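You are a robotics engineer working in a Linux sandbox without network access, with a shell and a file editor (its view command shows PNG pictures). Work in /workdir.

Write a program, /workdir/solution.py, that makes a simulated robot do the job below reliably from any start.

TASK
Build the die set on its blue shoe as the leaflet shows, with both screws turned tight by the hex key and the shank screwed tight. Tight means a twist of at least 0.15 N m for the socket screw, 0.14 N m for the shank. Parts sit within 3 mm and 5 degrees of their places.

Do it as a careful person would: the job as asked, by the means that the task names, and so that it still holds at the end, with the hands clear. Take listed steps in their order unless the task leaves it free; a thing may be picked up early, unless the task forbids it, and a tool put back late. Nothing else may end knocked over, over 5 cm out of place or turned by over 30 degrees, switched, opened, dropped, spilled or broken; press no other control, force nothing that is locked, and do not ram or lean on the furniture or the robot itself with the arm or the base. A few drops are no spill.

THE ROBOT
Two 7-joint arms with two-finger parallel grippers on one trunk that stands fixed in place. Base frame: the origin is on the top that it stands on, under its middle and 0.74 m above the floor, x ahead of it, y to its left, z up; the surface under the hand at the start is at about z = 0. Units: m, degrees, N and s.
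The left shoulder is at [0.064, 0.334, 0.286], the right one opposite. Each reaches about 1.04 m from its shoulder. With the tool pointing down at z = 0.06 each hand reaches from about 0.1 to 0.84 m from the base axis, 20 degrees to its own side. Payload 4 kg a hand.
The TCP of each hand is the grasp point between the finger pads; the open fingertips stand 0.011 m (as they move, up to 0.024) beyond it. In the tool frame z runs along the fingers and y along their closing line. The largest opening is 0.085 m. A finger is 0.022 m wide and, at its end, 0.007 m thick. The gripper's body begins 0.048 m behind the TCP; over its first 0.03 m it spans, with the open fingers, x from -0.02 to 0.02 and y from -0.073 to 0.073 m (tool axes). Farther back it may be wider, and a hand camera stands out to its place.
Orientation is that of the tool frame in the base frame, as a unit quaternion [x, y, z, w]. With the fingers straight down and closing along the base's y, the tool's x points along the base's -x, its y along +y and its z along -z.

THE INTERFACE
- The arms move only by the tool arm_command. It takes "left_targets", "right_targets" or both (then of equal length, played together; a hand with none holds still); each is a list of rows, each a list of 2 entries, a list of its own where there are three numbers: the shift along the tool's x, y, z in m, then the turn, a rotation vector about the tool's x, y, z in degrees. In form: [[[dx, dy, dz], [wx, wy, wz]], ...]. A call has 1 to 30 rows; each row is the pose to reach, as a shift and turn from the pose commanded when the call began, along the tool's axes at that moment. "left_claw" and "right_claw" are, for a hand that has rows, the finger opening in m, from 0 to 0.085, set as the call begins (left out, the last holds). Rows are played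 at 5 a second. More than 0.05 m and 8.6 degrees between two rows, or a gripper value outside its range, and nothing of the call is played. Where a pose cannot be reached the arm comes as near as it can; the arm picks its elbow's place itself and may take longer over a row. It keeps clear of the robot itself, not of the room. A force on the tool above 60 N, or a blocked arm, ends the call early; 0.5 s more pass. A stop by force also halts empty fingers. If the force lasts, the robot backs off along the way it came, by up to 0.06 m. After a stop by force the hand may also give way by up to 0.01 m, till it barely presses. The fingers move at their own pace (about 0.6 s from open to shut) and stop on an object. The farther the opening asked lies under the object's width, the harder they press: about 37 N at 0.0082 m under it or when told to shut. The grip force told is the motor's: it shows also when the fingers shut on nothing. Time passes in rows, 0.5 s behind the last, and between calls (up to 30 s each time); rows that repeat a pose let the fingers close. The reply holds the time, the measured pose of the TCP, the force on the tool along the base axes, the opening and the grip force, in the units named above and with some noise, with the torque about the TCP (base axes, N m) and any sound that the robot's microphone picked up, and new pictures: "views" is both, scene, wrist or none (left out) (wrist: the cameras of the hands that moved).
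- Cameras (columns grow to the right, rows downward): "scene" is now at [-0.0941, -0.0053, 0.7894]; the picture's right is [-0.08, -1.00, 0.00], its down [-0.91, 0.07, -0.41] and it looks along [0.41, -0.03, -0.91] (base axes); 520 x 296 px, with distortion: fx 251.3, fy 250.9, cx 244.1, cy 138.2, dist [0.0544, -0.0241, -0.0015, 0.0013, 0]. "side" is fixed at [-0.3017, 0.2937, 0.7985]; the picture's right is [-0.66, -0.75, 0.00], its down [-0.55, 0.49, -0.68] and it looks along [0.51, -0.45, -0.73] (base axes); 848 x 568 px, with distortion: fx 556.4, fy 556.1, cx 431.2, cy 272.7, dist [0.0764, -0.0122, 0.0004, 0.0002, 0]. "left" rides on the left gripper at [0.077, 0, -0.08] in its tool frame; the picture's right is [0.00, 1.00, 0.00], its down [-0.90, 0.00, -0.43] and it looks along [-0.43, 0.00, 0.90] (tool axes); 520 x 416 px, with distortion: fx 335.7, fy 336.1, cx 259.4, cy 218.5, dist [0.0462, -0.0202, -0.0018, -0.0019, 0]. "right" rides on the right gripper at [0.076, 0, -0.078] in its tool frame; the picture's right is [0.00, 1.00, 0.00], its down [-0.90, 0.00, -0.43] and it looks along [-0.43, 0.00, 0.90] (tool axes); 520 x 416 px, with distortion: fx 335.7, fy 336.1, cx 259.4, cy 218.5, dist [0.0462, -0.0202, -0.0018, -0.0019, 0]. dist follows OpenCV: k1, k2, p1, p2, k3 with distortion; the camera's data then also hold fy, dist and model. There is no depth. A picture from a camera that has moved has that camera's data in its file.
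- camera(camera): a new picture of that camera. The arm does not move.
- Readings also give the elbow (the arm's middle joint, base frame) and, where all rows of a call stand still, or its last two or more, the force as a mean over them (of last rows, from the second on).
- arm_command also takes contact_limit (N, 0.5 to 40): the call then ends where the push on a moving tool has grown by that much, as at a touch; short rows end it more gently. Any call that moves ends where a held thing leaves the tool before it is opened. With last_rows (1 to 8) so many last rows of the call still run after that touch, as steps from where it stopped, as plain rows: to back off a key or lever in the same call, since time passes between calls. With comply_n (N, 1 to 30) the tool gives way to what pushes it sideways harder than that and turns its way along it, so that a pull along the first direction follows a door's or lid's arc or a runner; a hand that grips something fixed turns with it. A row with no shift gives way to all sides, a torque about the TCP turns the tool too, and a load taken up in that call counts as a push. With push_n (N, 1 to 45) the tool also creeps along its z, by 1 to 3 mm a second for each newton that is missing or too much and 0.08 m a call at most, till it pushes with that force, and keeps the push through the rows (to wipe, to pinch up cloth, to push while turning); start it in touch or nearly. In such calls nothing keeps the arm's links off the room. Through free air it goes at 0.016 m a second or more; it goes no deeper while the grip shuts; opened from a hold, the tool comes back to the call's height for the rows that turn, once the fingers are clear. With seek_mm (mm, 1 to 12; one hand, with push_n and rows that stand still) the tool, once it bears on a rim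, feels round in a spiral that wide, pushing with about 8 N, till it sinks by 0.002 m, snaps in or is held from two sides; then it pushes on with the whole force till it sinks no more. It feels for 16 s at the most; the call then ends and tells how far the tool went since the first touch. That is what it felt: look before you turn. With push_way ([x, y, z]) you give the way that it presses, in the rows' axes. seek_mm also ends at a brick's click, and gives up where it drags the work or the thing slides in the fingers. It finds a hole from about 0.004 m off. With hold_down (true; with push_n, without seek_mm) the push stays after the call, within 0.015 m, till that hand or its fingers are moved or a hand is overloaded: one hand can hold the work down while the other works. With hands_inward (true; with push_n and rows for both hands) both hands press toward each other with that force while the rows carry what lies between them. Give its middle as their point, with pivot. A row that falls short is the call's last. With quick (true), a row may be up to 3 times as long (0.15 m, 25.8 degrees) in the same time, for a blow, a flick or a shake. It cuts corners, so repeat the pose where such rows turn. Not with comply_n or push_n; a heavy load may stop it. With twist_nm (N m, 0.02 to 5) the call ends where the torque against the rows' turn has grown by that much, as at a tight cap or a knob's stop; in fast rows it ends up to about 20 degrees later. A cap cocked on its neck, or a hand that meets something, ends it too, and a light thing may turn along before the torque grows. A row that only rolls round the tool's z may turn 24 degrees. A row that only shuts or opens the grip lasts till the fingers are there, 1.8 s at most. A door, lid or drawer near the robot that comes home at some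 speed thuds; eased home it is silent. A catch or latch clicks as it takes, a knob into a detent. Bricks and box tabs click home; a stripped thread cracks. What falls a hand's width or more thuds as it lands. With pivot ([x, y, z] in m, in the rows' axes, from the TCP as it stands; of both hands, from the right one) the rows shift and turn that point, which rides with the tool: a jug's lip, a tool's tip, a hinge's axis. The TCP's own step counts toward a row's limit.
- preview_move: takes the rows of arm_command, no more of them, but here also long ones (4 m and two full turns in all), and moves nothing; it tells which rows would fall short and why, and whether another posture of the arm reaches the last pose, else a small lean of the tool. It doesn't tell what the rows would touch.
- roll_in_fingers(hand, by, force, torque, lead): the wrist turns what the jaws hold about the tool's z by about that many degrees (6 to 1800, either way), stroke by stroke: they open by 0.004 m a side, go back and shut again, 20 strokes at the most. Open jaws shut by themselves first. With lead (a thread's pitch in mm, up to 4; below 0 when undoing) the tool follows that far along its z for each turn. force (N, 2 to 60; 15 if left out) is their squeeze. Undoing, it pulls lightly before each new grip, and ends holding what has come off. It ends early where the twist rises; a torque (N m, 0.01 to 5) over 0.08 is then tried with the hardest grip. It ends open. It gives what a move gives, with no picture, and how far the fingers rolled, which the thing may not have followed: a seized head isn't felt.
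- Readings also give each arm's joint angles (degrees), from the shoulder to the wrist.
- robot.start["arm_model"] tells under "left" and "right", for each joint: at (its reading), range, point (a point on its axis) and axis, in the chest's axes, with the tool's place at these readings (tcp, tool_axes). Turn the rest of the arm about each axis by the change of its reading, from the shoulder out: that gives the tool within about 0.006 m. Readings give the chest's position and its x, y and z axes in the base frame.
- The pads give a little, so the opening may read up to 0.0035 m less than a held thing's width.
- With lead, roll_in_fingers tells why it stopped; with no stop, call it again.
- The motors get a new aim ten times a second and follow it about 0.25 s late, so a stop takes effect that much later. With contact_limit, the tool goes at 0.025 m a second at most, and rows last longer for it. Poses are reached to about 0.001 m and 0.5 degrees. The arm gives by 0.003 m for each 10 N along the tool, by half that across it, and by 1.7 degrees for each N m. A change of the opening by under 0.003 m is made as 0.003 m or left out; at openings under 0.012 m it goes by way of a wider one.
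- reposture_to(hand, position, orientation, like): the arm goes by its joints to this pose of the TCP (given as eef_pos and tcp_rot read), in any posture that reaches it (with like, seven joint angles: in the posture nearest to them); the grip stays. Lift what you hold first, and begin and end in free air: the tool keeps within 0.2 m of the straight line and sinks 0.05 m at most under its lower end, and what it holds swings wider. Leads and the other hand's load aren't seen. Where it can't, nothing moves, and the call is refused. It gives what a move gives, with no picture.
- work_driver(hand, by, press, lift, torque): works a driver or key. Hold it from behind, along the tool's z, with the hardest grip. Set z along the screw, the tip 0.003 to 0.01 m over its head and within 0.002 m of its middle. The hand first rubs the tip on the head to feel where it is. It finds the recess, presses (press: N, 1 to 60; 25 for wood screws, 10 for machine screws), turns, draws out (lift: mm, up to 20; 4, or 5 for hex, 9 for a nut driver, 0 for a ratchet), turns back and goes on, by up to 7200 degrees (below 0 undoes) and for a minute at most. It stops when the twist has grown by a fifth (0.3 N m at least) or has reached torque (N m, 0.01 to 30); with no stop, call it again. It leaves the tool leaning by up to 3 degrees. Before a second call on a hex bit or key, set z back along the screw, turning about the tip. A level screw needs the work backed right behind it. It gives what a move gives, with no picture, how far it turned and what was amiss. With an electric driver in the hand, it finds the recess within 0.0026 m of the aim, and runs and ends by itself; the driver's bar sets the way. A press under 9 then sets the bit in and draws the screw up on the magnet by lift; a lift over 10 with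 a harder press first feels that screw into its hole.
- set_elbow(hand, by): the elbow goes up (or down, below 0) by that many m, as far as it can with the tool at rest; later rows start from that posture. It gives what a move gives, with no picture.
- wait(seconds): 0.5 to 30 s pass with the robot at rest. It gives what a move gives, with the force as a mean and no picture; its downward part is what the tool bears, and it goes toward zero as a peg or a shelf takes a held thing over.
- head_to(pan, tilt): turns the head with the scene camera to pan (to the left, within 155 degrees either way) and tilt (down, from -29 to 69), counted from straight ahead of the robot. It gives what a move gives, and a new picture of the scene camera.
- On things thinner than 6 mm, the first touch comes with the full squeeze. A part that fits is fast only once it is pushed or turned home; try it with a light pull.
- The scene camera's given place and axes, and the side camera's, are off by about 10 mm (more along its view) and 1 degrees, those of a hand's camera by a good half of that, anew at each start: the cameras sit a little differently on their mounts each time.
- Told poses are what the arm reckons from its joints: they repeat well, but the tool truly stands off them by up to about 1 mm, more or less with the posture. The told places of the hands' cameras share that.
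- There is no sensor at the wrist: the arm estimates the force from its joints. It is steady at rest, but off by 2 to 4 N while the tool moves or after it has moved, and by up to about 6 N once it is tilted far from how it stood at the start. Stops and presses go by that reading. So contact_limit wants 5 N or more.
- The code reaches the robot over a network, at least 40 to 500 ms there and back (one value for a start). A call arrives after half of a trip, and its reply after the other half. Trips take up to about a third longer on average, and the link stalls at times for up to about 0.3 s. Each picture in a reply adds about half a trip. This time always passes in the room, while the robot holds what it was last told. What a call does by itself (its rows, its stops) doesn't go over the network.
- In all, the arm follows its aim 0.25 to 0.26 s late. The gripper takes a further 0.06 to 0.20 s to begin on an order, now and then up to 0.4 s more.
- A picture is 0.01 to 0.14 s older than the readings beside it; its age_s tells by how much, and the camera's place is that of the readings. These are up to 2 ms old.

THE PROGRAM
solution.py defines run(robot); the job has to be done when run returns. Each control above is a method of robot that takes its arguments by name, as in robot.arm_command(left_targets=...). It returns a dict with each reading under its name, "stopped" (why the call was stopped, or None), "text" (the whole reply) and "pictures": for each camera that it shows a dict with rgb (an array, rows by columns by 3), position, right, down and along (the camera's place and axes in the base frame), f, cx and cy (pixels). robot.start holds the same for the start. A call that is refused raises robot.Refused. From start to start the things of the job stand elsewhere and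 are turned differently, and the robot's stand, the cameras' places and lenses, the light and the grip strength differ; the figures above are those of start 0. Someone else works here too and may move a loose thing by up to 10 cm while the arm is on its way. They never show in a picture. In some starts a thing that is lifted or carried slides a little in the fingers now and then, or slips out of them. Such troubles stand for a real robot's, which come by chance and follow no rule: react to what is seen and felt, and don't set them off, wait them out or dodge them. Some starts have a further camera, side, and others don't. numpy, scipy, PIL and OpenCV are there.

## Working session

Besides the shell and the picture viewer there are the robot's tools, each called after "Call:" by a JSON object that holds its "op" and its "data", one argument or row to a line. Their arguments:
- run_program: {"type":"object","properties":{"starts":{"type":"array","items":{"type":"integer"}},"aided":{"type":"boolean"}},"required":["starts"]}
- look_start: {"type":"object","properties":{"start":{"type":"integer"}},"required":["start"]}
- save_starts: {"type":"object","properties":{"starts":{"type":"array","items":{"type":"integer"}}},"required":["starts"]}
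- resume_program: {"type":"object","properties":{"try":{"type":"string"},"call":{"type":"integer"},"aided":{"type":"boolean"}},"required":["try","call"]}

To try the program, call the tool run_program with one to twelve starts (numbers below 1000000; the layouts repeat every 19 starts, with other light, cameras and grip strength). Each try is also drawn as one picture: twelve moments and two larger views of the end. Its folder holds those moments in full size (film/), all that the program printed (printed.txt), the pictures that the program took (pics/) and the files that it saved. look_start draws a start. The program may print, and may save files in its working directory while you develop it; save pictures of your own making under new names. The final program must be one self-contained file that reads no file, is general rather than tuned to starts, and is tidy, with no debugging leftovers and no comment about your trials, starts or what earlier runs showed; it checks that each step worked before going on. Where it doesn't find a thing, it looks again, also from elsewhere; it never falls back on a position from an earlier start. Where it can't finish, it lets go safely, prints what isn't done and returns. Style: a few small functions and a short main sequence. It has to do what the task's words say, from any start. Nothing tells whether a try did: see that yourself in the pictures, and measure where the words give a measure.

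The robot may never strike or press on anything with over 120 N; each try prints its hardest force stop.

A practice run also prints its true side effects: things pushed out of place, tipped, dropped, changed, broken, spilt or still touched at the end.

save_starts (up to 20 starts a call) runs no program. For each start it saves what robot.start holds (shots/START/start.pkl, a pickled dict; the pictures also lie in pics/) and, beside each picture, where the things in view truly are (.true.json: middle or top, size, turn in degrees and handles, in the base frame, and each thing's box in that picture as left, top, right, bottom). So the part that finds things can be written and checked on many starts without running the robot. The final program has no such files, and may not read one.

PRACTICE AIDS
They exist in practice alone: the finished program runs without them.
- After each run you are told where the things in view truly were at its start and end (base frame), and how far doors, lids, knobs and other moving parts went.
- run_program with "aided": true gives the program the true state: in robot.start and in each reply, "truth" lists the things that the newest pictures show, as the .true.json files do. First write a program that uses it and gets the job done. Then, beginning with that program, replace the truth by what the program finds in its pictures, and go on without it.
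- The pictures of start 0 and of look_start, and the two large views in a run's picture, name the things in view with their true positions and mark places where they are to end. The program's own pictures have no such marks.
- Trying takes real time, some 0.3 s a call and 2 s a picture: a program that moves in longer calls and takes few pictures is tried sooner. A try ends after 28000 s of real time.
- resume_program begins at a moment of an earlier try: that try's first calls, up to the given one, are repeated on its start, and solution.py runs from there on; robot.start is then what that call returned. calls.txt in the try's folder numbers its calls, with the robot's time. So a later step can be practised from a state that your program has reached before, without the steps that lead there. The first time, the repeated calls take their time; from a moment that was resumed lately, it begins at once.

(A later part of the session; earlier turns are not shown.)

```bash
cd /workdir; wc -l dev/*.py; cat dev/a_world.py dev/b_arm.py
```

```text
   200 dev/a_world.py
   238 dev/b_arm.py
    37 dev/base0.py
    67 dev/base1.py
   375 dev/c_eyes.py
    62 dev/cam.py
   529 dev/d_bench.py
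    27 dev/e1.py
    35 dev/e2.py
    46 dev/e3.py
    87 dev/e4.py
    38 dev/e5.py
    57 dev/e6.py
    22 dev/e7.py
   230 dev/e_build.py
    21 dev/extra.py
    44 dev/extra_drop.py
    28 dev/extra_head.py
    21 dev/extra_plain.py
    27 dev/fake.py
    73 dev/lab.py
    91 dev/perch.py
    87 dev/wrap.py
  2442 total
"""Builds the die set on its shoe: die block, bush, stripper plate, screws, pillars, springs, top plate, punch, shank."""
from collections import Counter, namedtuple
from contextlib import suppress
from functools import cache
from itertools import combinations, islice, product

import cv2
import numpy as np
from scipy.ndimage import maximum_filter, maximum_filter1d, uniform_filter1d
from scipy.optimize import least_squares
from scipy.spatial.transform import Rotation

MM = 0.001
UP = np.array([0.0, 0.0, 1.0])
inv, norm = np.linalg.inv, np.linalg.norm


class Trouble(Exception):
    """A step did not go as it should."""


class Slip(Trouble):
    """What the hand held has left the fingers."""


# ---------------------------------------------------------------- poses (4 x 4 matrices; m and degrees)

def shift(x=0.0, y=0.0, z=0.0):
    pose = np.eye(4)
    pose[:3, 3] = x, y, z
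    return pose


def turn(x=0.0, y=0.0, z=0.0):
    pose = np.eye(4)
    pose[:3, :3] = cv2.Rodrigues(np.radians([x, y, z]))[0]
    return pose


def apply(pose, points):
    return np.asarray(points) @ pose[:3, :3].T + pose[:3, 3]


def rotvec(pose):
    return Rotation.from_matrix(pose[:3, :3]).as_rotvec(degrees=True)


def heading(way):
    return np.degrees(np.arctan2(way[1], way[0]))


def wrap(angle):
    return (angle + 180) % 360 - 180


def swing(start, end):
    """The shortest turn that takes one direction into another."""
    axis = np.cross(start, end)
    if norm(axis) < 1e-9:
        return turn(x=0 if np.dot(start, end) > 0 else 180)
    return turn(*axis / norm(axis) * np.degrees(np.arctan2(norm(axis), np.dot(start, end))))


def downward(place, yaw, pitch=0.0):
    """A tool pose with the fingers down and the camera toward yaw."""
    return shift(*place) @ turn(z=yaw) @ turn(x=180) @ turn(y=pitch)


def camera_pose(picture):
    pose = shift(*picture["position"])
    pose[:3, :3] = Rotation.from_matrix(np.c_[picture["right"], picture["down"], picture["along"]]).as_matrix()
    return pose


def line(start, goal, step=0.04):
    """Poses along the straight line to the goal."""
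    way, angle = goal[:3, 3] - start[:3, 3], rotvec(inv(start) @ goal)
    count = min(int(max(norm(way) / step, norm(angle) / 8)) + 1, 30)
    return [shift(*way * k / count) @ start @ turn(*angle * k / count) for k in range(1, count + 1)]


# ---------------------------------------------------------------- the shapes of things (given in mm)

Solid = namedtuple("Solid", "frame half corner")


def slab(length, width, foot, top, corner=0.0, at=(0, 0), lean=np.eye(4)):
    """A prism with rounded corners."""
    frame = shift(at[0] * MM, at[1] * MM, (foot + top) / 2 * MM) @ lean
    return Solid(frame, np.array([length, width, top - foot]) / 2 * MM, corner * MM)


def rod(diameter, foot, top, **where):
    return slab(diameter, diameter, foot, top, diameter / 2, **where)


def link(start, end, radius):
    """A rod between two points (m)."""
    frame = shift(*(start + end) / 2) @ swing(UP, end - start)
    return Solid(frame, np.array([radius, radius, norm(end - start) / 2]), radius)


def placed(pose, solids):
    return [solid._replace(frame=pose @ solid.frame) for solid in solids]


def distance(points, solids):
    """From each point to the nearest solid; below zero inside."""
    nearest = np.full(points.shape[:-1], 1.0)
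    for frame, half, corner in solids:
        q = np.abs((points - frame[:3, 3]) @ frame[:3, :3]) - half + [corner, corner, 0]
        side = np.hypot(*np.moveaxis(np.maximum(q[..., :2], 0), -1, 0)) + np.minimum(q[..., :2].max(-1), 0) - corner
        gap = np.hypot(np.maximum(side, 0), np.maximum(q[..., 2], 0)) + np.minimum(np.maximum(side, q[..., 2]), 0)
        nearest = np.minimum(nearest, gap)
    return nearest


def skin(solid, spacing):
    """Points that cover a solid's surface."""
    axes = [np.linspace(-h, h, 2 * int(np.ceil(h / spacing)) + 1) for h in solid.half]
    points = np.stack(np.meshgrid(*axes), -1).reshape(-1, 3)
    points = points[(np.abs(points) > solid.half - 1e-9).any(1)]
    core = np.clip(points[:, :2], solid.corner - solid.half[:2], solid.half[:2] - solid.corner)
    out = points[:, :2] - core
    points[:, :2] = core + out * np.minimum(1, solid.corner / np.maximum(norm(out, axis=1, keepdims=True), 1e-9))
    return apply(solid.frame, points)


Kind = namedtuple("Kind", "solids bevel rings colour rests symmetry", defaults=((0, 90), 0))
DOWELS, TAPPED, BORES = [(-21, 14), (21, -14)], [(21, 14), (-21, -14)], {"thin pillar": -56, "thick pillar": 56}
CORNER_HOLES = DOWELS + TAPPED
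IN_RACK = {"thin pillar": 0.006, "thick pillar": 0.006, "hex key": 0.005}

# solids: the most striking one first; rings: x, y, z and diameter of the rims of holes; rests: the tilts in which
# the thing can lie; symmetry: the turn about its axis that leaves it alike (0 for round things)
KINDS = {
    "shoe": Kind([slab(156, 84, 0, 20, 8)] + [rod(7, 20, 42, at=at) for at in DOWELS], 0.2,
                 [(-56, 0, 20, 19), (56, 0, 20, 23), (0, 0, 19, 12)] + [(*at, 19, 8.5) for at in TAPPED],
                 "blue", (0,), 360),
    "hex key": Kind([rod(16, 70, 146, lean=turn(y=90)), rod(8, 66, 150, lean=turn(y=90)), rod(6.7, 0, 100)], 0, [],
                    "red", (0, 87), 180),
    "spring": Kind([rod(30.4, 0, 50)], 0, [(0, 0, 50, 21)], "red"),
    "stripper plate": Kind([slab(60, 48, 0, 12, 4)], 0.2, [(0, 0, 11, 11.5)] + [(*at, 11, 8.5) for at in CORNER_HOLES],
                           "brass", (0,), 180),
    "top plate": Kind([slab(146, 40, 0, 12, 10), rod(25, 12, 19, at=(-56, 0)), rod(29, 12, 19, at=(56, 0)),
                       rod(26.5, 12, 20.5)], 0.2, [(-56, 0, 19, 16.5), (56, 0, 19, 20.5), (0, 0, 19.5, 10.5)],
                      "blue", (0,), 360),
    "die block": Kind([slab(60, 48, 0, 16, 4)], 0.2, [(0, 0, 15, 20.5)] + [(*at, 15, 8.3) for at in CORNER_HOLES],
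                      "grey", (0,), 180),
    "thick pillar": Kind([rod(20, 0, 100)], 1.5, [], "grey"),
    "thin pillar": Kind([rod(16, 0, 100)], 1.6, [], "grey"),
    "shank": Kind([rod(35, 0, 24), rod(20, 24, 52)], 1.2, [], "grey", (0, 106, 91, 180)),
    "screw": Kind([rod(13, 38, 46), rod(8, 0, 38)], 0.5, [], "dark", (86, 180)),
    "punch": Kind([rod(16, 46, 56), rod(10, 0, 46)], 0.3, [], "grey", (0, 86, 180)),
    "bush": Kind([rod(20, 0, 16)], 0.8, [(0, 0, 16, 10.5)], "grey"),
    "leaflet": Kind([slab(420, 2, -16, 281, lean=turn(x=-26.8))], 0, [], "grey", (0,), 360),
}


class Thing:
    def __init__(self, kind, pose):
        self.kind, self.pose, self.shape = kind, pose, KINDS[kind]
        self.height = max(solid.frame[2, 3] + np.abs(solid.frame[2, :3]) @ solid.half for solid in self.shape.solids)

    @property
    def solids(self):
        return placed(self.pose, self.shape.solids)

    @property
    def middle(self):
        return apply(self.pose, UP * self.height / 2)

    @property
    def rest(self):
        """Of the tilts in which it can lie on the bench, the nearest to its own."""
        return min(self.shape.rests, key=lambda tilt: abs(np.cos(np.radians(tilt)) - self.pose[2, 2]))

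    @property
    def upright(self):
        return self.pose[2, 2] > 0.9 or self.shape.rests == (0,)

    @property
    def lying(self):
        return self.pose[2, 2] > -0.9 and not self.upright

    @property
    def perched(self):
        """Whether it bears on other things."""
        level = 0 if self.lying else IN_RACK.get(self.kind, 0)
        return self.middle[2] > resting(self.kind, (0, 0), 0, self.rest, level).middle[2] + 0.003


def resting(kind, place, yaw, tilt=0.0, level=0.0):
    """A thing with its middle over place, tilted from upright about its x axis and bearing on the given level."""
    thing = Thing(kind, turn(z=yaw) @ turn(x=tilt))
    lowest = min(skin(solid, 0.01)[:, 2].min() for solid in thing.solids)
    thing.pose = shift(*(np.asarray(place[:2]) - thing.middle[:2]), level - lowest) @ thing.pose
    return thing


# ---------------------------------------------------------------- the arms

OPEN = 0.085
STILL = [[0, 0, 0], [0, 0, 0]]
CHANCE = np.random.default_rng(0)
HAND_BODY = [slab(38, 86, -100, -66, 8), slab(36, 56, -66, -48), slab(20, 36, -120, -82, at=(-43, 0)),
             slab(26, 28, -111, -85, at=(79, 0), lean=turn(y=-25)), slab(36, 14, -122, -102, at=(52, 0)),
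             rod(78, -160, -99), slab(50, 92, -172, -133, 8, at=(58, 0)), rod(86, -310, -160)]
BODY_POINTS = np.concatenate([skin(solid, max(0.015, min(solid.half) * 0.75)) for solid in HAND_BODY])


def fingertip(opening):
    """How far the fingertips stand beyond the TCP."""
    return np.interp(opening, [0, 0.016, 0.035, 0.048, 0.06, 0.07, OPEN],
                     [0.024, 0.0244, 0.0232, 0.0214, 0.019, 0.0164, 0.011])


def bar(start, end, width):
    """A link of a finger between two pivots (their y and z in the tool's frame)."""
    frame = shift(0, *(start + end) / 2 * MM) @ turn(x=heading(end - start)) @ turn(y=90)
    return Solid(frame, np.array([7, norm(end - start) / 2 + 7, width / 2]) * MM, 7 * MM)


def finger_solids(opening):
    tip, gap = fingertip(opening) / MM, opening / 2 / MM
    root, joint, heel, knuckle, drive = np.array([(13, -77), (gap + 7.5, tip - 44.5), (gap + 25.5, tip - 51),
                                                  (min(56 + gap / 3, 62), -63.5 - 0.56 * gap), (36, -83)])
    finger = [slab(22, 7.5, tip - 38, tip, at=(0, gap + 3.75)), slab(15, 7, tip - 38, tip - 6, at=(0, gap + 10)),
              bar(root, joint, 38), bar(joint, heel, 27), bar(heel, knuckle, 27), bar(knuckle, drive, 14)]
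    return finger + placed(turn(z=180), finger)


@cache
def finger_points(millimetres):
    return np.concatenate([skin(solid, 0.012) for solid in finger_solids(millimetres * MM)])


def outline(opening, load=()):
    """Points on the fingers and on what they carry, in the tool's frame."""
    return np.concatenate([finger_points(round(opening / MM))] + [skin(solid, 0.011) for solid in load])


class Arm:
    def __init__(self, robot, name):
        self.robot, self.name = robot, name
        self.side = 1 if name == "left" else -1
        model = robot.start["arm_model"][name]
        points = np.array(model["point"]) + robot.start["chest position"]
        self.shoulder = np.array([*points[0, :2], points[1, 2]])
        self.upper, self.fore = norm(points[3] - points[1]), norm(points[5] - points[3])
        self.hand = norm(np.array(model["tcp"]) - model["point"][5])
        self.base = link(self.shoulder * [1, 1, 0], self.shoulder + UP * 0.06, 0.058)
        self.wound = model["at"][6] * model["axis"][6][2]
        self.mount = self.load = self.grip = self.hold = None
        self.winding, self.retries = 168, 0
        self.read(robot.start)
        self.home, self.camera = self.pose, inv(self.pose) @ camera_pose(robot.start["pictures"][name])

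    def read(self, reply):
        self.pose = shift(*reply[f"{self.name}_eef_pos"])
        self.pose[:3, :3] = Rotation.from_quat(reply[f"{self.name}_tcp_rot"]).as_matrix()
        self.opening = reply[f"{self.name}_grip_width"]
        self.joints = reply[f"{self.name}_joint angles"]
        self.elbow = np.array(reply[f"{self.name}_elbow"])
        if self.load:
            self.load.pose = self.pose @ self.grip
        return reply

    def is_at(self, pose, within):
        miss = inv(self.pose) @ pose
        return max(norm(miss[:3, 3]), 0.1 * norm(np.radians(rotvec(miss)))) < within

    def wrist(self, pose):
        return pose[:3, 3] - self.hand * pose[:3, 2]

    def posture(self, pose):
        """The lean, bend, roll, nod and spin of the joints for a tool pose with the elbow up, and the elbow's place."""
        way = self.wrist(pose) - self.shoulder
        bend = np.arccos(np.clip((way @ way - self.upper ** 2 - self.fore ** 2) / (2 * self.upper * self.fore), -1, 1))
        lean = np.arctan2(norm(way[:2]), way[2])
        lean -= np.arctan2(self.fore * np.sin(bend), self.upper + self.fore * np.cos(bend))
        upper_arm = turn(z=heading(way)) @ turn(y=np.degrees(lean))
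        rest = (upper_arm @ turn(y=np.degrees(bend)))[:3, :3].T @ pose[:3, :3]
        angles = (np.degrees(lean), np.degrees(bend), heading(rest[:, 2]),
                  np.degrees(np.arccos(np.clip(rest[2, 2], -1, 1))), heading([rest[2, 0], -rest[2, 1]]))
        return angles, self.shoulder + upper_arm[:3, 2] * self.upper

    def slack(self, pose):
        """How many degrees the posture for a pose keeps from the nearest limit or stretched joint."""
        lean, bend, roll, nod, spin = self.posture(pose)[0]
        return min(lean + 2, bend - 15, 143 - bend, 120 - abs(roll), nod - 10, 113 - nod, self.winding - abs(spin))

    def solids(self, pose, elbow):
        return ([self.base, link(self.shoulder, elbow, 0.058), link(elbow, self.wrist(pose), 0.055)]
                + placed(pose, HAND_BODY + finger_solids(self.opening)))

    def clearance(self, poses, points, solids):
        """The least room between the solids and this arm at any of the poses; points are those of outline()."""
        poses = np.array(poses)
        places, axes = poses[:, None, :3, 3], poses[:, :3, :3].transpose(0, 2, 1)
        spine = places + np.outer([0.04, -0.04, -0.12, -0.2, -0.28], UP) @ axes
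        joints = np.array([[self.wrist(pose), self.posture(pose)[1], self.shoulder] for pose in poses])
        limbs = np.linspace(joints[:, :2], joints[:, 1:], 8)
        tips, body = places + points @ axes, places + BODY_POINTS @ axes
        room = min(body[..., 2].min() - 0.004, distance(limbs, solids).min() - 0.06)
        for solid in solids + [self.base]:
            near = distance(spine, [solid]).min(1) < 0.15
            if near.any():
                room = min(room, distance(tips[near], [solid]).min(), distance(body[near], [solid]).min() - 0.002)
        return room

    def polar(self, pose):
        """A tool pose as the wrist's bearing and reach from the shoulder, the height, the tilt and the spin."""
        way = self.wrist(pose) - self.shoulder
        own = turn(z=-heading(way)) @ pose
        tilt = swing(-UP, own[:3, 2])
        return np.array([heading(way), norm(way[:2]), pose[2, 3], *rotvec(tilt)[:2], heading((tilt.T @ own)[:, 0])])

    def unpolar(self, bearing, reach, height, tilt_x=0.0, tilt_y=0.0, spin=0.0):
        pose = turn(z=bearing) @ turn(tilt_x, tilt_y) @ downward((0, 0, 0), spin)
        place = self.shoulder + apply(turn(z=bearing), [reach, 0, 0]) + self.hand * pose[:3, 2]
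        return shift(place[0], place[1], height) @ pose

    def arc(self, start, end):
        """Poses that lead round the shoulder from one pose to another, a row apart."""
        first, last = self.polar(start), self.polar(end)
        probe = [self.unpolar(*state) for state in np.linspace(first, last, 7)]
        steps = [inv(a) @ b for a, b in zip(probe, probe[1:])]
        pace = 0.028 if self.load else 0.046
        count = int(6 * max(max(norm(step[:3, 3]) / pace, norm(rotvec(step)) / 8) for step in steps)) + 1
        return [self.unpolar(*state) for state in np.linspace(first, last, count + 1)[1:]]

    def courses(self, start, goal, points, roundabout):
        """The poses at which a way may bend: straight over the start, maybe one with the arm drawn in, and
        straight over the goal. Roundabout ones are picked by chance."""
        for drawn_in, floor in product((False, True), (0.07, 0.1, 0.135, 0.17, 0.22, 0.29, 0.04)):
            floors = CHANCE.uniform(0.02, 0.25, 2) if roundabout else (floor, floor)
            stops = [shift(z=max(low - apply(pose, points)[:, 2].min(), 0)) @ pose
                     for pose, low in zip((start, goal), floors)]
            near, far = sorted(map(self.polar, stops), key=lambda state: state[1])
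            middle = near + (far - near) * (CHANCE.random(6) if roundabout else 0.7)
            if roundabout:
                middle[1:3] = CHANCE.uniform((0.3, 0.12), (0.55, 0.42))
                middle[3:] *= CHANCE.random(3) < 0.7
            else:
                middle[1] = 0.38
            yield [stops[0], self.unpolar(*middle), stops[1]] if drawn_in or roundabout else stops

    def route(self, start, goal, points, solids, roundabout=False):
        """A roomy way up from the start, across and down to the goal; None if there is none."""
        best, most, tightest = None, 0.003, min(self.clearance([start], points, solids) - 0.001, 0.001)
        for stops in self.courses(start, goal, points, roundabout):
            across = [pose for a, b in zip(stops, stops[1:]) for pose in self.arc(a, b)]
            if min(map(self.slack, across)) < min(self.slack(start), 0):
                continue
            halves = [line(a, b, 0.03)[0] for a, b in zip(stops[:1] + across, across)]
            free = self.clearance(across + halves, points, solids)
            if (free > most and self.clearance(line(start, stops[0], 0.015), points, solids) > tightest
                    and self.clearance(line(stops[-1], goal, 0.015), points, solids) > 0.001):
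                best, most = line(start, stops[0]) + across + line(stops[-1], goal), free + 0.002
            if most > 0.017:
                break
        return best

    def rows(self, poses):
        rows, last = [], np.zeros(3)
        for pose in poses:
            step = inv(self.pose) @ pose
            angle = rotvec(step)
            last = min(angle, angle * (1 - 360 / max(norm(angle), 1e-9)), key=lambda a: norm(a - last))
            rows.append([step[:3, 3].tolist(), last.tolist()])
        return rows

    def can_follow(self, *legs):
        rows = self.rows([pose for leg in legs for pose in leg[::-int(np.ceil(len(leg) / (30 // len(legs))))][::-1]])
        return "fall short" not in self.robot.preview_move(**{f"{self.name}_targets": rows})["text"]

    def command(self, rows, opening=None, **options):
        """Plays the rows; tells why they were stopped, if they were."""
        if opening is not None:
            options[f"{self.name}_claw"] = float(np.clip(opening, 0, OPEN))
        stopped = self.read(self.robot.arm_command(**{f"{self.name}_targets": rows}, **options))["stopped"] or ""
        if self.load and ("left the tool" in stopped or self.opening < 0.003):
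            raise Slip(f"the {self.load.kind} slipped out of the fingers")
        return stopped

    def follow(self, poses, opening=None):
        """Goes through the poses in free air; tells whether the arm could reach the last."""
        for first in range(0, len(poses), 29):
            chunk = poses[first:first + 29]
            stopped = self.command(self.rows(chunk + chunk[-1:]), opening)
            if not stopped and not self.is_at(chunk[-1], 0.0015):
                stopped = self.command(self.rows(line(self.pose, chunk[-1], 0.01)))
            if stopped:
                raise Trouble(f"the {self.name} arm was {stopped}")
            if not self.is_at(chunk[-1], 0.004):
                return False
        return True

    def move(self, goal, opening=None, step=0.04):
        if not self.follow(line(self.pose, goal, step), opening):
            raise Trouble(f"the {self.name} arm did not get there")

    def travel(self, goal, solids):
        """Goes to the goal round the solids, if there is a way; tells whether it got there."""
        points = outline(self.opening, placed(self.grip, self.load.shape.solids) if self.load else [])
        if self.slack(goal) > 0 and self.clearance([goal], points, solids) > 0.001:
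            for attempt in range(10):
                way = self.route(self.pose, goal, points, solids, roundabout=attempt > 0)
                if way and self.can_follow(way) and self.follow(way):
                    self.raise_elbow()
                    return True
        return False

    def feel(self, goal, force, step=0.005):
        """Goes straight to the goal, or till it meets that force; tells whether it did."""
        return bool(self.command(self.rows(line(self.pose, goal, step)), contact_limit=force))

    def fingers(self, opening):
        self.command([STILL], opening)

    def push(self, force, rows=10, **options):
        """Presses straight down with that force."""
        self.command([STILL] * rows, push_n=force, push_way=(-self.pose[2, :3]).tolist(), **options)

    def raise_elbow(self):
        """Brings the elbow back up to where the plans expect it."""
        if self.posture(self.pose)[1][2] > self.elbow[2] + 0.012:
            self.read(self.robot.set_elbow(hand=self.name, by=0.2))

    def face_front(self):
        """Turns the shoulder round if it reaches out backward, where it would soon come to the end of its range."""
        if abs(self.joints[2]) > 90:
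            lean, bend, _, nod, _ = self.posture(self.pose)[0]
            self.read(self.robot.reposture_to(
                hand=self.name, position=self.pose[:3, 3].tolist(),
                orientation=Rotation.from_matrix(self.pose[:3, :3]).as_quat().tolist(),
                like=[-self.side * self.polar(self.pose)[0], lean, 0, bend, 0, nod, self.joints[6]]))
```

```bash
cd /workdir; cat dev/c_eyes.py
```

```text
# ---------------------------------------------------------------- pictures

def colour_maps(rgb):
    """How much each pixel is of each colour (0 to 1), judged against the wood of the bench."""
    r, g, b = cv2.split(np.log(cv2.GaussianBlur(np.float32(rgb), (0, 0), 0.7) + 12))
    tones = np.dstack([r - g, b - g, (r + g + b) / 3])
    wood = tones[(abs(tones[..., 0] - 0.22) < 0.17) & (abs(tones[..., 1] + 0.35) < 0.25) & (tones[..., 2] > 4.3)]
    wood = np.median(np.float32([*wood[::23], (0.17, -0.29, 4.9)]), axis=0)
    richness = np.clip((wood[0] - wood[1]) / 0.47, 0.6, 1.1)
    warm, cool, light = cv2.split((tones - wood) / np.float32([richness, richness, 1]))
    red = np.clip((warm + 0.5 * cool - 0.09) / 0.1, 0, 1)
    blue = np.clip((-warm - 0.22) / 0.1, 0, 1)
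    dark = np.clip((-light - 0.8) / 0.6, 0, 1) * np.clip((cool + 0.12) / 0.12, 0, 1) * (1 - red)
    steel = np.clip((0.5 * cool - 0.8 * warm - 0.15 * np.clip(light, -0.25, 0.3) - 0.1) / 0.07, 0, 1)
    grey = np.maximum(steel * (1 - red), dark)
    glare = np.clip((light - 0.3) / 0.1, 0, 1) * (1 - red)
    brass = np.maximum(np.clip((-warm - np.maximum(0.53 * cool, 0.3 * cool) - 0.035) / 0.04, 0, 1), glare) * (1 - blue)
    return {"grey": grey, "dark": dark, "blue": (blue + grey) / 2, "red": red, "brass": brass}


class View:
    """A picture freed of its distortion, the place of its camera, and the solids that stood in the way."""

    def __init__(self, picture, blockers, told, mount=None):
        self.lens = np.array([[picture["f"], 0, picture["cx"]], [0, picture.get("fy", picture["f"]), picture["cy"]], UP])
        self.size, self.blockers = picture["rgb"].shape[1::-1], blockers
        distortion = np.array(picture.get("dist", np.zeros(5)), float)
        maps = cv2.initUndistortRectifyMap(self.lens, distortion, None, self.lens, self.size, cv2.CV_32FC1)
        self.rgb = cv2.remap(picture["rgb"], *maps, cv2.INTER_CUBIC, borderMode=cv2.BORDER_REPLICATE)
        self.frame = cv2.remap(np.ones(self.rgb.shape[:2], np.float32), *maps, cv2.INTER_NEAREST)
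        self.colours, self.told = colour_maps(self.rgb), told
        self.correct(np.zeros(6) if mount is None else mount)

    def correct(self, mount):
        self.pose = self.told @ shift(*mount[:3]) @ turn(*mount[3:])
        self.place, self.projection = self.pose[:3, 3], self.lens @ inv(self.pose)[:3]

    def carry(self, motion):
        """Moves the camera, and with it what stood in its way."""
        self.told, self.blockers = motion @ self.pose, placed(motion, self.blockers)
        self.correct(np.zeros(6))

    def pixels(self, points):
        own = apply(self.projection, points)
        return own[..., :2] / np.maximum(own[..., 2:], 0.01)

    def ground(self, pixels):
        ways = np.c_[pixels, np.ones(len(pixels))] @ (self.pose[:3, :3] @ inv(self.lens)).T
        return self.place - ways * self.place[2] / np.minimum(ways[:, 2:], -0.05)

    def in_the_way(self, solids):
        """The solids and the robot, less what carries the camera."""
        return [solid for solid in solids + self.blockers if distance(self.place, [solid]) > 0.022]

    def sees(self, points, solids):
        """Which of the points are in the picture and hidden by none of the solids."""
        sight, size = np.linspace(points.mean(0), self.place, 30), np.ptp(points, axis=0).max()
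        solids = [solid for solid in self.in_the_way(solids) if distance(sight, [solid]).min() < size + 0.02]
        length = norm(sight[-1] - sight[0])
        steps = np.geomspace(0.0025, length - 0.03, 36)
        probes = points[:, None] + (self.place - points[:, None]) * steps[:, None] / length
        clear = (distance(probes, solids) > 0.03 * steps - 0.0005).all(1)
        return clear & (sample(self.frame, self.pixels(points)[None])[0] > 0.99)

    def uncovered(self, solids):
        """1 where the picture shows neither the robot nor any of the solids."""
        mask = self.frame.copy()
        for solid in self.in_the_way(solids):
            points = skin(solid._replace(half=solid.half + 0.002), max(solid.half) / (2 if max(solid.half) < 0.1 else 12))
            points = points[(points - self.place) @ self.pose[:3, 2] > 0.02]
            if len(points):
                cv2.fillConvexPoly(mask, cv2.convexHull(np.int32(np.clip(self.pixels(points), -9999, 9999))), 0)
        return mask

    def from_above(self, image, area, level):
        """The image as a map of an area at that level."""
        plane = (shift(z=level) @ area.corner)[:, [0, 1, 3]] * [CELL, CELL, 1]
        return cv2.warpPerspective(image, self.projection @ plane, area.cells,
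                                   flags=cv2.INTER_LINEAR | cv2.WARP_INVERSE_MAP)


def sample(image, pixels):
    return cv2.remap(image, np.float32(pixels), None, cv2.INTER_LINEAR)


def calibrate(views):
    """How a hand's camera truly sits on its mount: its views must then agree on the grain of the bench top."""
    sift = cv2.SIFT_create(1500, contrastThreshold=0.008, enable_precise_upscale=True)
    found = [sift.detectAndCompute(cv2.cvtColor(view.rgb, cv2.COLOR_RGB2GRAY), None) for view in views]
    spots = [np.array([spot.pt for spot in keys]) for keys, _ in found]
    pairs = []
    for i, j in combinations(range(len(views)), 2):
        matches = cv2.BFMatcher().knnMatch(found[i][1], found[j][1], k=2)
        one, two = np.reshape([(a.queryIdx, a.trainIdx) for a, b in matches if a.distance < 0.8 * b.distance],
                              (-1, 2)).astype(int).T
        near = norm(views[i].ground(spots[i][one]) - views[j].ground(spots[j][two]), axis=1) < 0.03
        pairs.append((views[i], spots[i][one[near]], views[j], spots[j][two[near]]))

    def gaps(mount):
        for view in views:
            view.correct(mount)
        return np.concatenate([(a.ground(one) - b.ground(two))[:, :2].ravel() for a, one, b, two in pairs])

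    mount = np.zeros(6)
    for scale in (0.004, 0.001, 0.0004):
        mount = least_squares(gaps, mount, loss="cauchy", f_scale=scale, x_scale=[1, 1, 1, 200, 200, 200]).x
    gaps(mount)
    return mount


# ---------------------------------------------------------------- finding things

CELL, SPAN = 0.002, 160
Area = namedtuple("Area", "corner cells")
TONES = np.float32([[1 / 3, 2, 0], [1 / 3, -2, -2], [1 / 3, 0, 2]])


@cache
def rims(kind):
    """Points on a kind's rims, each with a second one a little farther along."""
    shape = KINDS[kind]
    loops = [(frame @ shift(z=end * half[2]), half[:2] - shape.bevel * MM, corner - shape.bevel * MM)
             for frame, half, corner in shape.solids for end in (-1, 1)]
    loops += [(shift(x * MM, y * MM, z * MM), np.full(2, d / 2 * MM), d / 2 * MM) for x, y, z, d in shape.rings]
    pairs = []
    for frame, half, corner in loops:
        angles = np.radians(np.arange(1, 362, 2))
        ways = np.c_[np.cos(angles), np.sin(angles)]
        loop = np.sign(ways) * (half - corner) + ways * corner
        along = np.r_[0, np.cumsum(norm(np.diff(loop, axis=0), axis=1))]
        stops = np.linspace(0, along[-1], int(np.clip(along[-1] / 0.003, 16, 80)), endpoint=False)[:, None] + [0, 1e-4]
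        pairs.append(apply(frame, np.stack([*(np.interp(stops, along, column) for column in loop.T), 0 * stops], -1)))
    return np.concatenate(pairs)


def contours(kind, eyes, rim_stride=1, side_stride=1):
    """For each of the eyes, a kind's rims and the lines along which its sides turn away (all in its own frame)."""
    pairs = [np.tile(rims(kind)[::rim_stride], (len(eyes), 1, 1, 1))]
    for frame, half, corner in KINDS[kind].solids:
        across = np.cross(UP, apply(inv(frame), eyes))[:, None, None]
        across /= np.maximum(norm(across, axis=-1, keepdims=True), 1e-9)
        stops = np.linspace(-half[2], half[2], int(np.clip(half[2] / 0.0015, 3, 40)))[1:-1:side_stride, None] + [0, 1e-4]
        pairs += [apply(frame, np.sign(way) * (half - corner) + way * corner + stops[..., None] * UP)
                  for way in (across, -across)]
    return np.concatenate(pairs, axis=1)


def visible_contours(view, things, solids):
    pairs = np.concatenate([apply(thing.pose, contours(thing.kind, apply(inv(thing.pose), [view.place]))[0])
                            for thing in things])
    return pairs[view.sees(pairs[:, 0], solids + [solid for thing in things for solid in thing.solids])]


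def edge_profiles(view, things, solids, motions):
    """How strong an edge the picture shows across each visible contour point, at quarter-pixel steps,
    and by how many such steps each of the motions moves that point."""
    pairs = visible_contours(view, things, solids)
    if not len(pairs):
        return np.zeros((0, 2 * SPAN + 1)), np.zeros((0, len(motions)))
    spots, ahead = view.pixels(pairs[:, 0]), view.pixels(pairs[:, 1])
    normals = (ahead - spots)[:, ::-1] * [1, -1] / norm(ahead - spots, axis=1, keepdims=True)
    strip = sample(np.float32(view.rgb), spots[:, None] + normals[:, None] * np.arange(-SPAN - 4, SPAN + 5)[:, None] / 4)
    step = norm((strip[:, 8:] - strip[:, :-8]) @ TONES, axis=-1)
    step /= uniform_filter1d(strip.mean(-1), 49)[:, 4:-4] + 25
    rates = [((view.pixels(apply(motion, pairs[:, 0])) - spots) * normals).sum(1) * 4 for motion in motions]
    return step / (step + 0.4), np.transpose(rates)


def fit(things, views, solids, frame, freedom, reach, angle):
    """Moves the things together, by up to reach and angle about the frame's free axes, onto the edges in the views.
    Tells how plainly the views show their edges there."""
    limits = np.diag(np.repeat([reach, angle], 3))[np.array(freedom) > 0]
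    trials = np.array(list(product(np.linspace(-1, 1, 11), repeat=len(limits))))

    def motion(step):
        return frame @ shift(*step[:3]) @ turn(*step[3:]) @ inv(frame)

    for _ in range(3):
        parts = [edge_profiles(view, things, solids, [motion(limit / 10) for limit in limits]) for view in views]
        strength, rates = (np.concatenate(part) for part in zip(*parts))
        if len(strength) < 12:
            return 0.0
        blurred = maximum_filter1d(strength, 1 + 2 * int(np.abs(rates).sum(1).mean() / 2))
        stops = np.clip(np.rint(10 * trials @ rates.T).astype(int) + SPAN, 0, 2 * SPAN)
        scores = blurred[np.arange(len(strength)), stops].mean(1) - 0.01 * (trials ** 2).sum(1)
        step = motion(trials[scores.argmax()] @ limits)
        for thing in things:
            thing.pose = step @ thing.pose
        limits = limits / 3.5
    edges = strength[:, SPAN - 2:SPAN + 3].max(1) - np.median(strength[:, SPAN - 40:SPAN + 41], axis=1)
    return edges.sum() / max(len(edges), 22 * len(views))


def template(thing):
    """Weights for a map from above: above zero on the thing, below zero round it."""
    cells = np.arange(-int(0.1 / CELL), int(0.1 / CELL) + 1) * CELL
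    grid = np.stack(np.meshgrid(cells, cells, np.linspace(0, thing.middle[2] * 2, 12)), -1)
    gap = distance(grid, thing.solids).min(-1)
    on, round_it = gap < 0.0005, (gap > 0.002) & (gap < 0.008)
    for x, y, _, diameter in thing.shape.rings if thing.upright else ():
        on &= norm(grid[:, :, 0, :2] - [x * MM, y * MM], axis=-1) > diameter / 2 * MM
    rim = int(np.abs(cells)[round_it.any(0) | round_it.any(1)].max() * 1.2 / CELL) + 1
    middle = slice(max(len(cells) // 2 - rim, 0), len(cells) // 2 + rim + 1)
    return np.float32(on / on.sum() - round_it / round_it.sum())[middle, middle]


def candidates(kind, tilt, views, masks, area):
    """The few poses in which the colours of the views speak most for such a thing, with their scores."""
    level = 0 if tilt else IN_RACK.get(kind, 0)
    model = resting(kind, (0, 0), 0, tilt, level)
    face = model.solids[0]
    height = face.frame[2, 3] + (face.half[2] if face.frame[2, 2] > 0.9 else 0)
    maps = sum(view.from_above(np.dstack([view.colours[model.shape.colour] * mask, mask]), area, height)
               for view, mask in zip(views, masks))
    field, weights = (maps[..., 0] + 0.03) / (maps[..., 1] + 0.1), template(model)
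    yaws = np.arange(0, 360 if model.lying else model.shape.symmetry or 1, 10)
    turns = [cv2.getRotationMatrix2D((len(weights) // 2,) * 2, -float(yaw), 1) for yaw in yaws]
    scores = np.array([cv2.filter2D(field, -1, cv2.warpAffine(weights, each, weights.shape)) for each in turns])
    best = scores.max(0)
    peaks = np.argwhere((best == maximum_filter(best, 11)) & (best > 0.25))
    for row, column in sorted(peaks, key=lambda peak: -best[tuple(peak)])[:4]:
        place, there = apply(area.corner, [column * CELL, row * CELL, 0]), scores[:, row, column]
        for step in range(0, len(yaws), 3):
            index = (there.argmax() + step) % len(yaws)
            if step == 18 or there[index] > 0.85 * there.max():
                yield there.max(), resting(kind, place, heading(area.corner[:, 0]) + yaws[index], tilt, level)


def best_views(thing, views, solids):
    probes = apply(thing.pose, rims(thing.kind)[::5, 0])
    shown = [view.sees(probes, solids).mean() / norm(view.place - thing.middle) ** 2 for view in views]
    return [views[i] for i in np.argsort(shown)[::-1][:4] if shown[i] > 0]


def refine(things, views, solids, reach=0.004, angle=6.0):
    """Fits things that rest on the bench as one to the best few views of them."""
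    lead, views = things[0], best_views(things[0], views, solids)
    freedom = 1, 1, 0, 0, 0, bool(lead.shape.symmetry) or lead.lying
    return fit(things, views, solids, shift(*lead.middle), freedom, reach, angle) if views else 0.0


def find(kind, views, solids, area):
    """A thing of that kind in the area, apart from the solids; None if the views show none."""
    masks = [view.uncovered(solids) for view in views]
    guesses = [guess for tilt in KINDS[kind].rests for guess in candidates(kind, tilt, views, masks, area)]
    found, most = None, 0.055
    for score, thing in sorted(guesses, key=lambda guess: -guess[0]):
        if score * 0.45 > most:
            score *= refine([thing], views, solids, 0.004, 12 if thing.lying else 6)
            found, most = (thing, score) if score > most else (found, most)
    return found


def fit_leaflet(leaflet, views, reach, angle):
    """Moves the leaflet to where the views show white paper just inside its rim, and none just outside."""
    sheet, along, ends = leaflet.shape.solids[0], np.linspace(-1, 1, 15), np.ones(15)
    rim = np.c_[np.r_[along, along, ends, -ends], np.zeros(60), np.r_[ends, -ends, along, along]]
    images = [np.dstack([view.rgb[..., 2], view.uncovered([])]) for view in views]
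    for scale in (1, 0.3, 0.1):
        bands = apply(sheet.frame, np.concatenate([rim * (sheet.half + side * scale * reach / 7) for side in (-1, 1)]))
        poses = [leaflet.pose @ shift(x * reach, y * reach) @ turn(z=yaw * angle)
                 for x, y, yaw in product(np.linspace(-scale, scale, 11), repeat=3)]
        points, contrast = np.array([apply(pose, bands) for pose in poses]), 0
        for view, image in zip(views, images):
            inside, outside = np.split(sample(image, view.pixels(points)), 2, axis=1)
            contrast += ((inside - outside)[..., 0] * (inside * outside)[..., 1]).sum(1)
        leaflet.pose = poses[contrast.argmax()]


def tint(things, views, solids):
    """How much the top of the first thing has its colour in the views."""
    top = skin(things[0].solids[0], 0.004)
    top = top[top[:, 2] > top[:, 2].max() - 0.003]
    solids = solids + [solid for thing in things[1:] for solid in thing.solids]
    tones = [sample(view.colours[things[0].shape.colour], view.pixels(top)[None])[0, view.sees(top, solids)]
             for view in best_views(things[0], views, solids)]
    return np.concatenate(tones + [[0.0]]).mean()


def copies(things):
    return [Thing(thing.kind, thing.pose) for thing in things]


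def shows(views, things, solids, least=0.14):
    """Whether the views show the things about where they are thought to be; if so, fits them to the views."""
    near, far = copies(things), copies(things)
    fits = (refine(near, views, solids), near), (refine(far, views, solids, 0.013, 18) - 0.04, far)
    plain, seen = max(fits, key=lambda pair: pair[0])
    if plain < least or plain < 0.2 and tint(seen, views, solids) < 0.3:
        return False
    for thing, better in zip(things, seen):
        thing.pose = better.pose
    return True


# ---------------------------------------------------------------- finding a thing that has fallen on others

# Each round of the search: how far the poses scatter (in pixels), how many are kept, and how many each one breeds.
ROUNDS = [(4, 600, 20), (3.5, 300, 30), (3, 150, 40), (2, 60, 60), (1.4, 20, 100), (1, 10, 100), (0.7, 1, 1)]
COLOUR_WEIGHT = {"dark": 0.7, "red": 0.5, "brass": 0.5, "grey": 0, "blue": 0}


def strange_edges(view, things, fixed):
    """For each round, how strong an edge the picture shows along each of eight directions, but for known edges."""
    mask, image = view.uncovered(fixed), np.float32(view.rgb)
    for spot in view.pixels(visible_contours(view, things, fixed)[:, 0]):
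        cv2.circle(mask, np.int32(np.rint(spot)).tolist(), 3, 0, -1)
    tones = image @ TONES / (cv2.blur(image.mean(-1), (13, 13)) + 25)[..., None]
    right, down = (cv2.Sobel(tones, -1, *order, scale=0.25) for order in ((1, 0), (0, 1)))
    steps = np.dstack([norm(down * np.cos(angle) - right * np.sin(angle), axis=-1)
                       for angle in np.float32(np.arange(8) * np.pi / 8)])
    steps, mask = steps / (steps + 0.4), mask[..., None].repeat(8, -1)
    steps -= 0.5 * np.roll(steps, 4, -1)
    for blur, *_ in ROUNDS:
        total, share = (cv2.GaussianBlur(each, (0, 0), 3 * blur + 3) for each in (steps * mask, mask))
        yield cv2.GaussianBlur((steps - total / (share + 0.01)) * mask, (0, 0), blur)


def likeness(kind, poses, view, edges, detail):
    """How well a thing in each of the poses matches a view's edges, at about that many points, and its colours."""
    def pixels(points):
        projections = view.projection @ poses
        own = points @ projections[..., :3].transpose(0, 2, 1) + projections[:, None, :, 3]
        return own[..., :2] / np.maximum(own[..., 2:], 0.01)

    shape, stride = KINDS[kind], contours(kind, [UP], 3).shape[1] // detail + 1
    pairs = contours(kind, inv(poses)[:, :3] @ [*view.place, 1], 3 * stride, stride)
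    spots, ahead = pixels(pairs[:, :, 0]), pixels(pairs[:, :, 1])
    ways = np.rint(np.arctan2(*(ahead - spots).T[::-1]).T * 8 / np.pi).astype(int) % 8
    within = np.clip(spots, 0, np.array(view.size) - 1)
    columns, rows = np.moveaxis(np.rint(within).astype(int), -1, 0)
    core = np.concatenate([skin(Solid(frame, half * 0.6, corner * 0.6), 0.01) for frame, half, corner in shape.solids])
    colour = sample(view.colours[shape.colour], pixels(core[::len(core) // 20 + 1])).mean(1)
    return (edges[rows, columns, ways] * (spots == within).all(-1)).mean(1) * (1 - COLOUR_WEIGHT[shape.colour] * (1 - colour))


def tumbled(model, body, solids, place, count):
    """Chance turns and middles of a thing near a place, each let down till its body touches the solids."""
    tilts, cells = np.array([0, *model.shape.rests]), np.arange(-0.2, 0.2, CELL)
    grid = np.stack(np.meshgrid(cells + place[0], cells + place[1], np.arange(0, 0.13, CELL)), -1)
    heights = np.float32((grid[..., 2] * (distance(grid, solids) < 0.0005)).max(-1))
    odds = 0.3 + np.sin(np.radians(tilts))
    angles = CHANCE.normal(0, (999, 17, 12 * bool(model.shape.symmetry)), (count, 3))
    angles[:, 1] += CHANCE.choice(tilts, count, p=odds / odds.sum())
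    turns, offsets = Rotation.from_euler("ZXY", angles, degrees=True), CHANCE.normal(0, 0.055, (count, 2))
    points = body @ turns.as_matrix().transpose(0, 2, 1)
    floors = [sample(heights, part) for part in np.array_split((points[..., :2] + offsets[:, None] + 0.2) / CELL, 20)]
    return turns, np.c_[offsets + place[:2], (np.concatenate(floors) - points[..., 2]).max(1)]


def find_fallen(kind, views, things, fixed, place):
    """A thing of that kind that lies on or leans against what is known near a place; None if the views show none."""
    model = Thing(kind, np.eye(4))
    solids = [solid for solid in fixed + [solid for thing in things for solid in thing.solids]
              if distance(place * [1, 1, 0], [solid]) < 0.2]
    body = np.concatenate([skin(solid, 0.01) for solid in model.solids]) - model.middle
    turns, middles = tumbled(model, body[::len(body) // 60 + 1], solids, place, 150000)
    for (blur, kept, young), *maps in zip(ROUNDS, *(strange_edges(view, things, fixed) for view in views)):
        poses = np.tile(np.eye(4), (len(middles), 1, 1))
        poses[:, :3, :3], poses[:, :3, 3] = turns.as_matrix(), middles - turns.apply(model.middle)
        scores = np.hstack([[likeness(kind, part, *seen, 50 if blur > 3.5 else 120) for seen in zip(views, maps)]
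                            for part in np.array_split(poses, len(poses) // 3000 + 1)])
        scores = 0.7 * scores.mean(0) + 0.3 * scores.min(0)
        parents = np.argsort(-scores)[:kept].repeat(young)
        noise = CHANCE.normal(0, 0.6 * blur * MM, (len(parents), 6))
        noise[::young] = 0
        middles = middles[parents] + noise[:, :3]
        turns = Rotation.from_rotvec(noise[:, 3:] / norm(body, axis=1).max()) * turns[parents]
    thing = Thing(kind, poses[parents[0]])
    if not thing.shape.symmetry:
        tilt = np.degrees(np.arccos(thing.pose[2, 2]))
        thing.pose = (shift(*thing.middle) @ turn(z=heading(thing.pose[:, 2]) + 90) @ turn(x=tilt * (tilt > 4))
                      @ shift(*-model.middle))
    touches = distance(np.concatenate([skin(solid, 0.003) for solid in thing.solids]), solids).min() < 0.004
    return thing if scores.max() > 0.035 and touches and thing.perched else None
```

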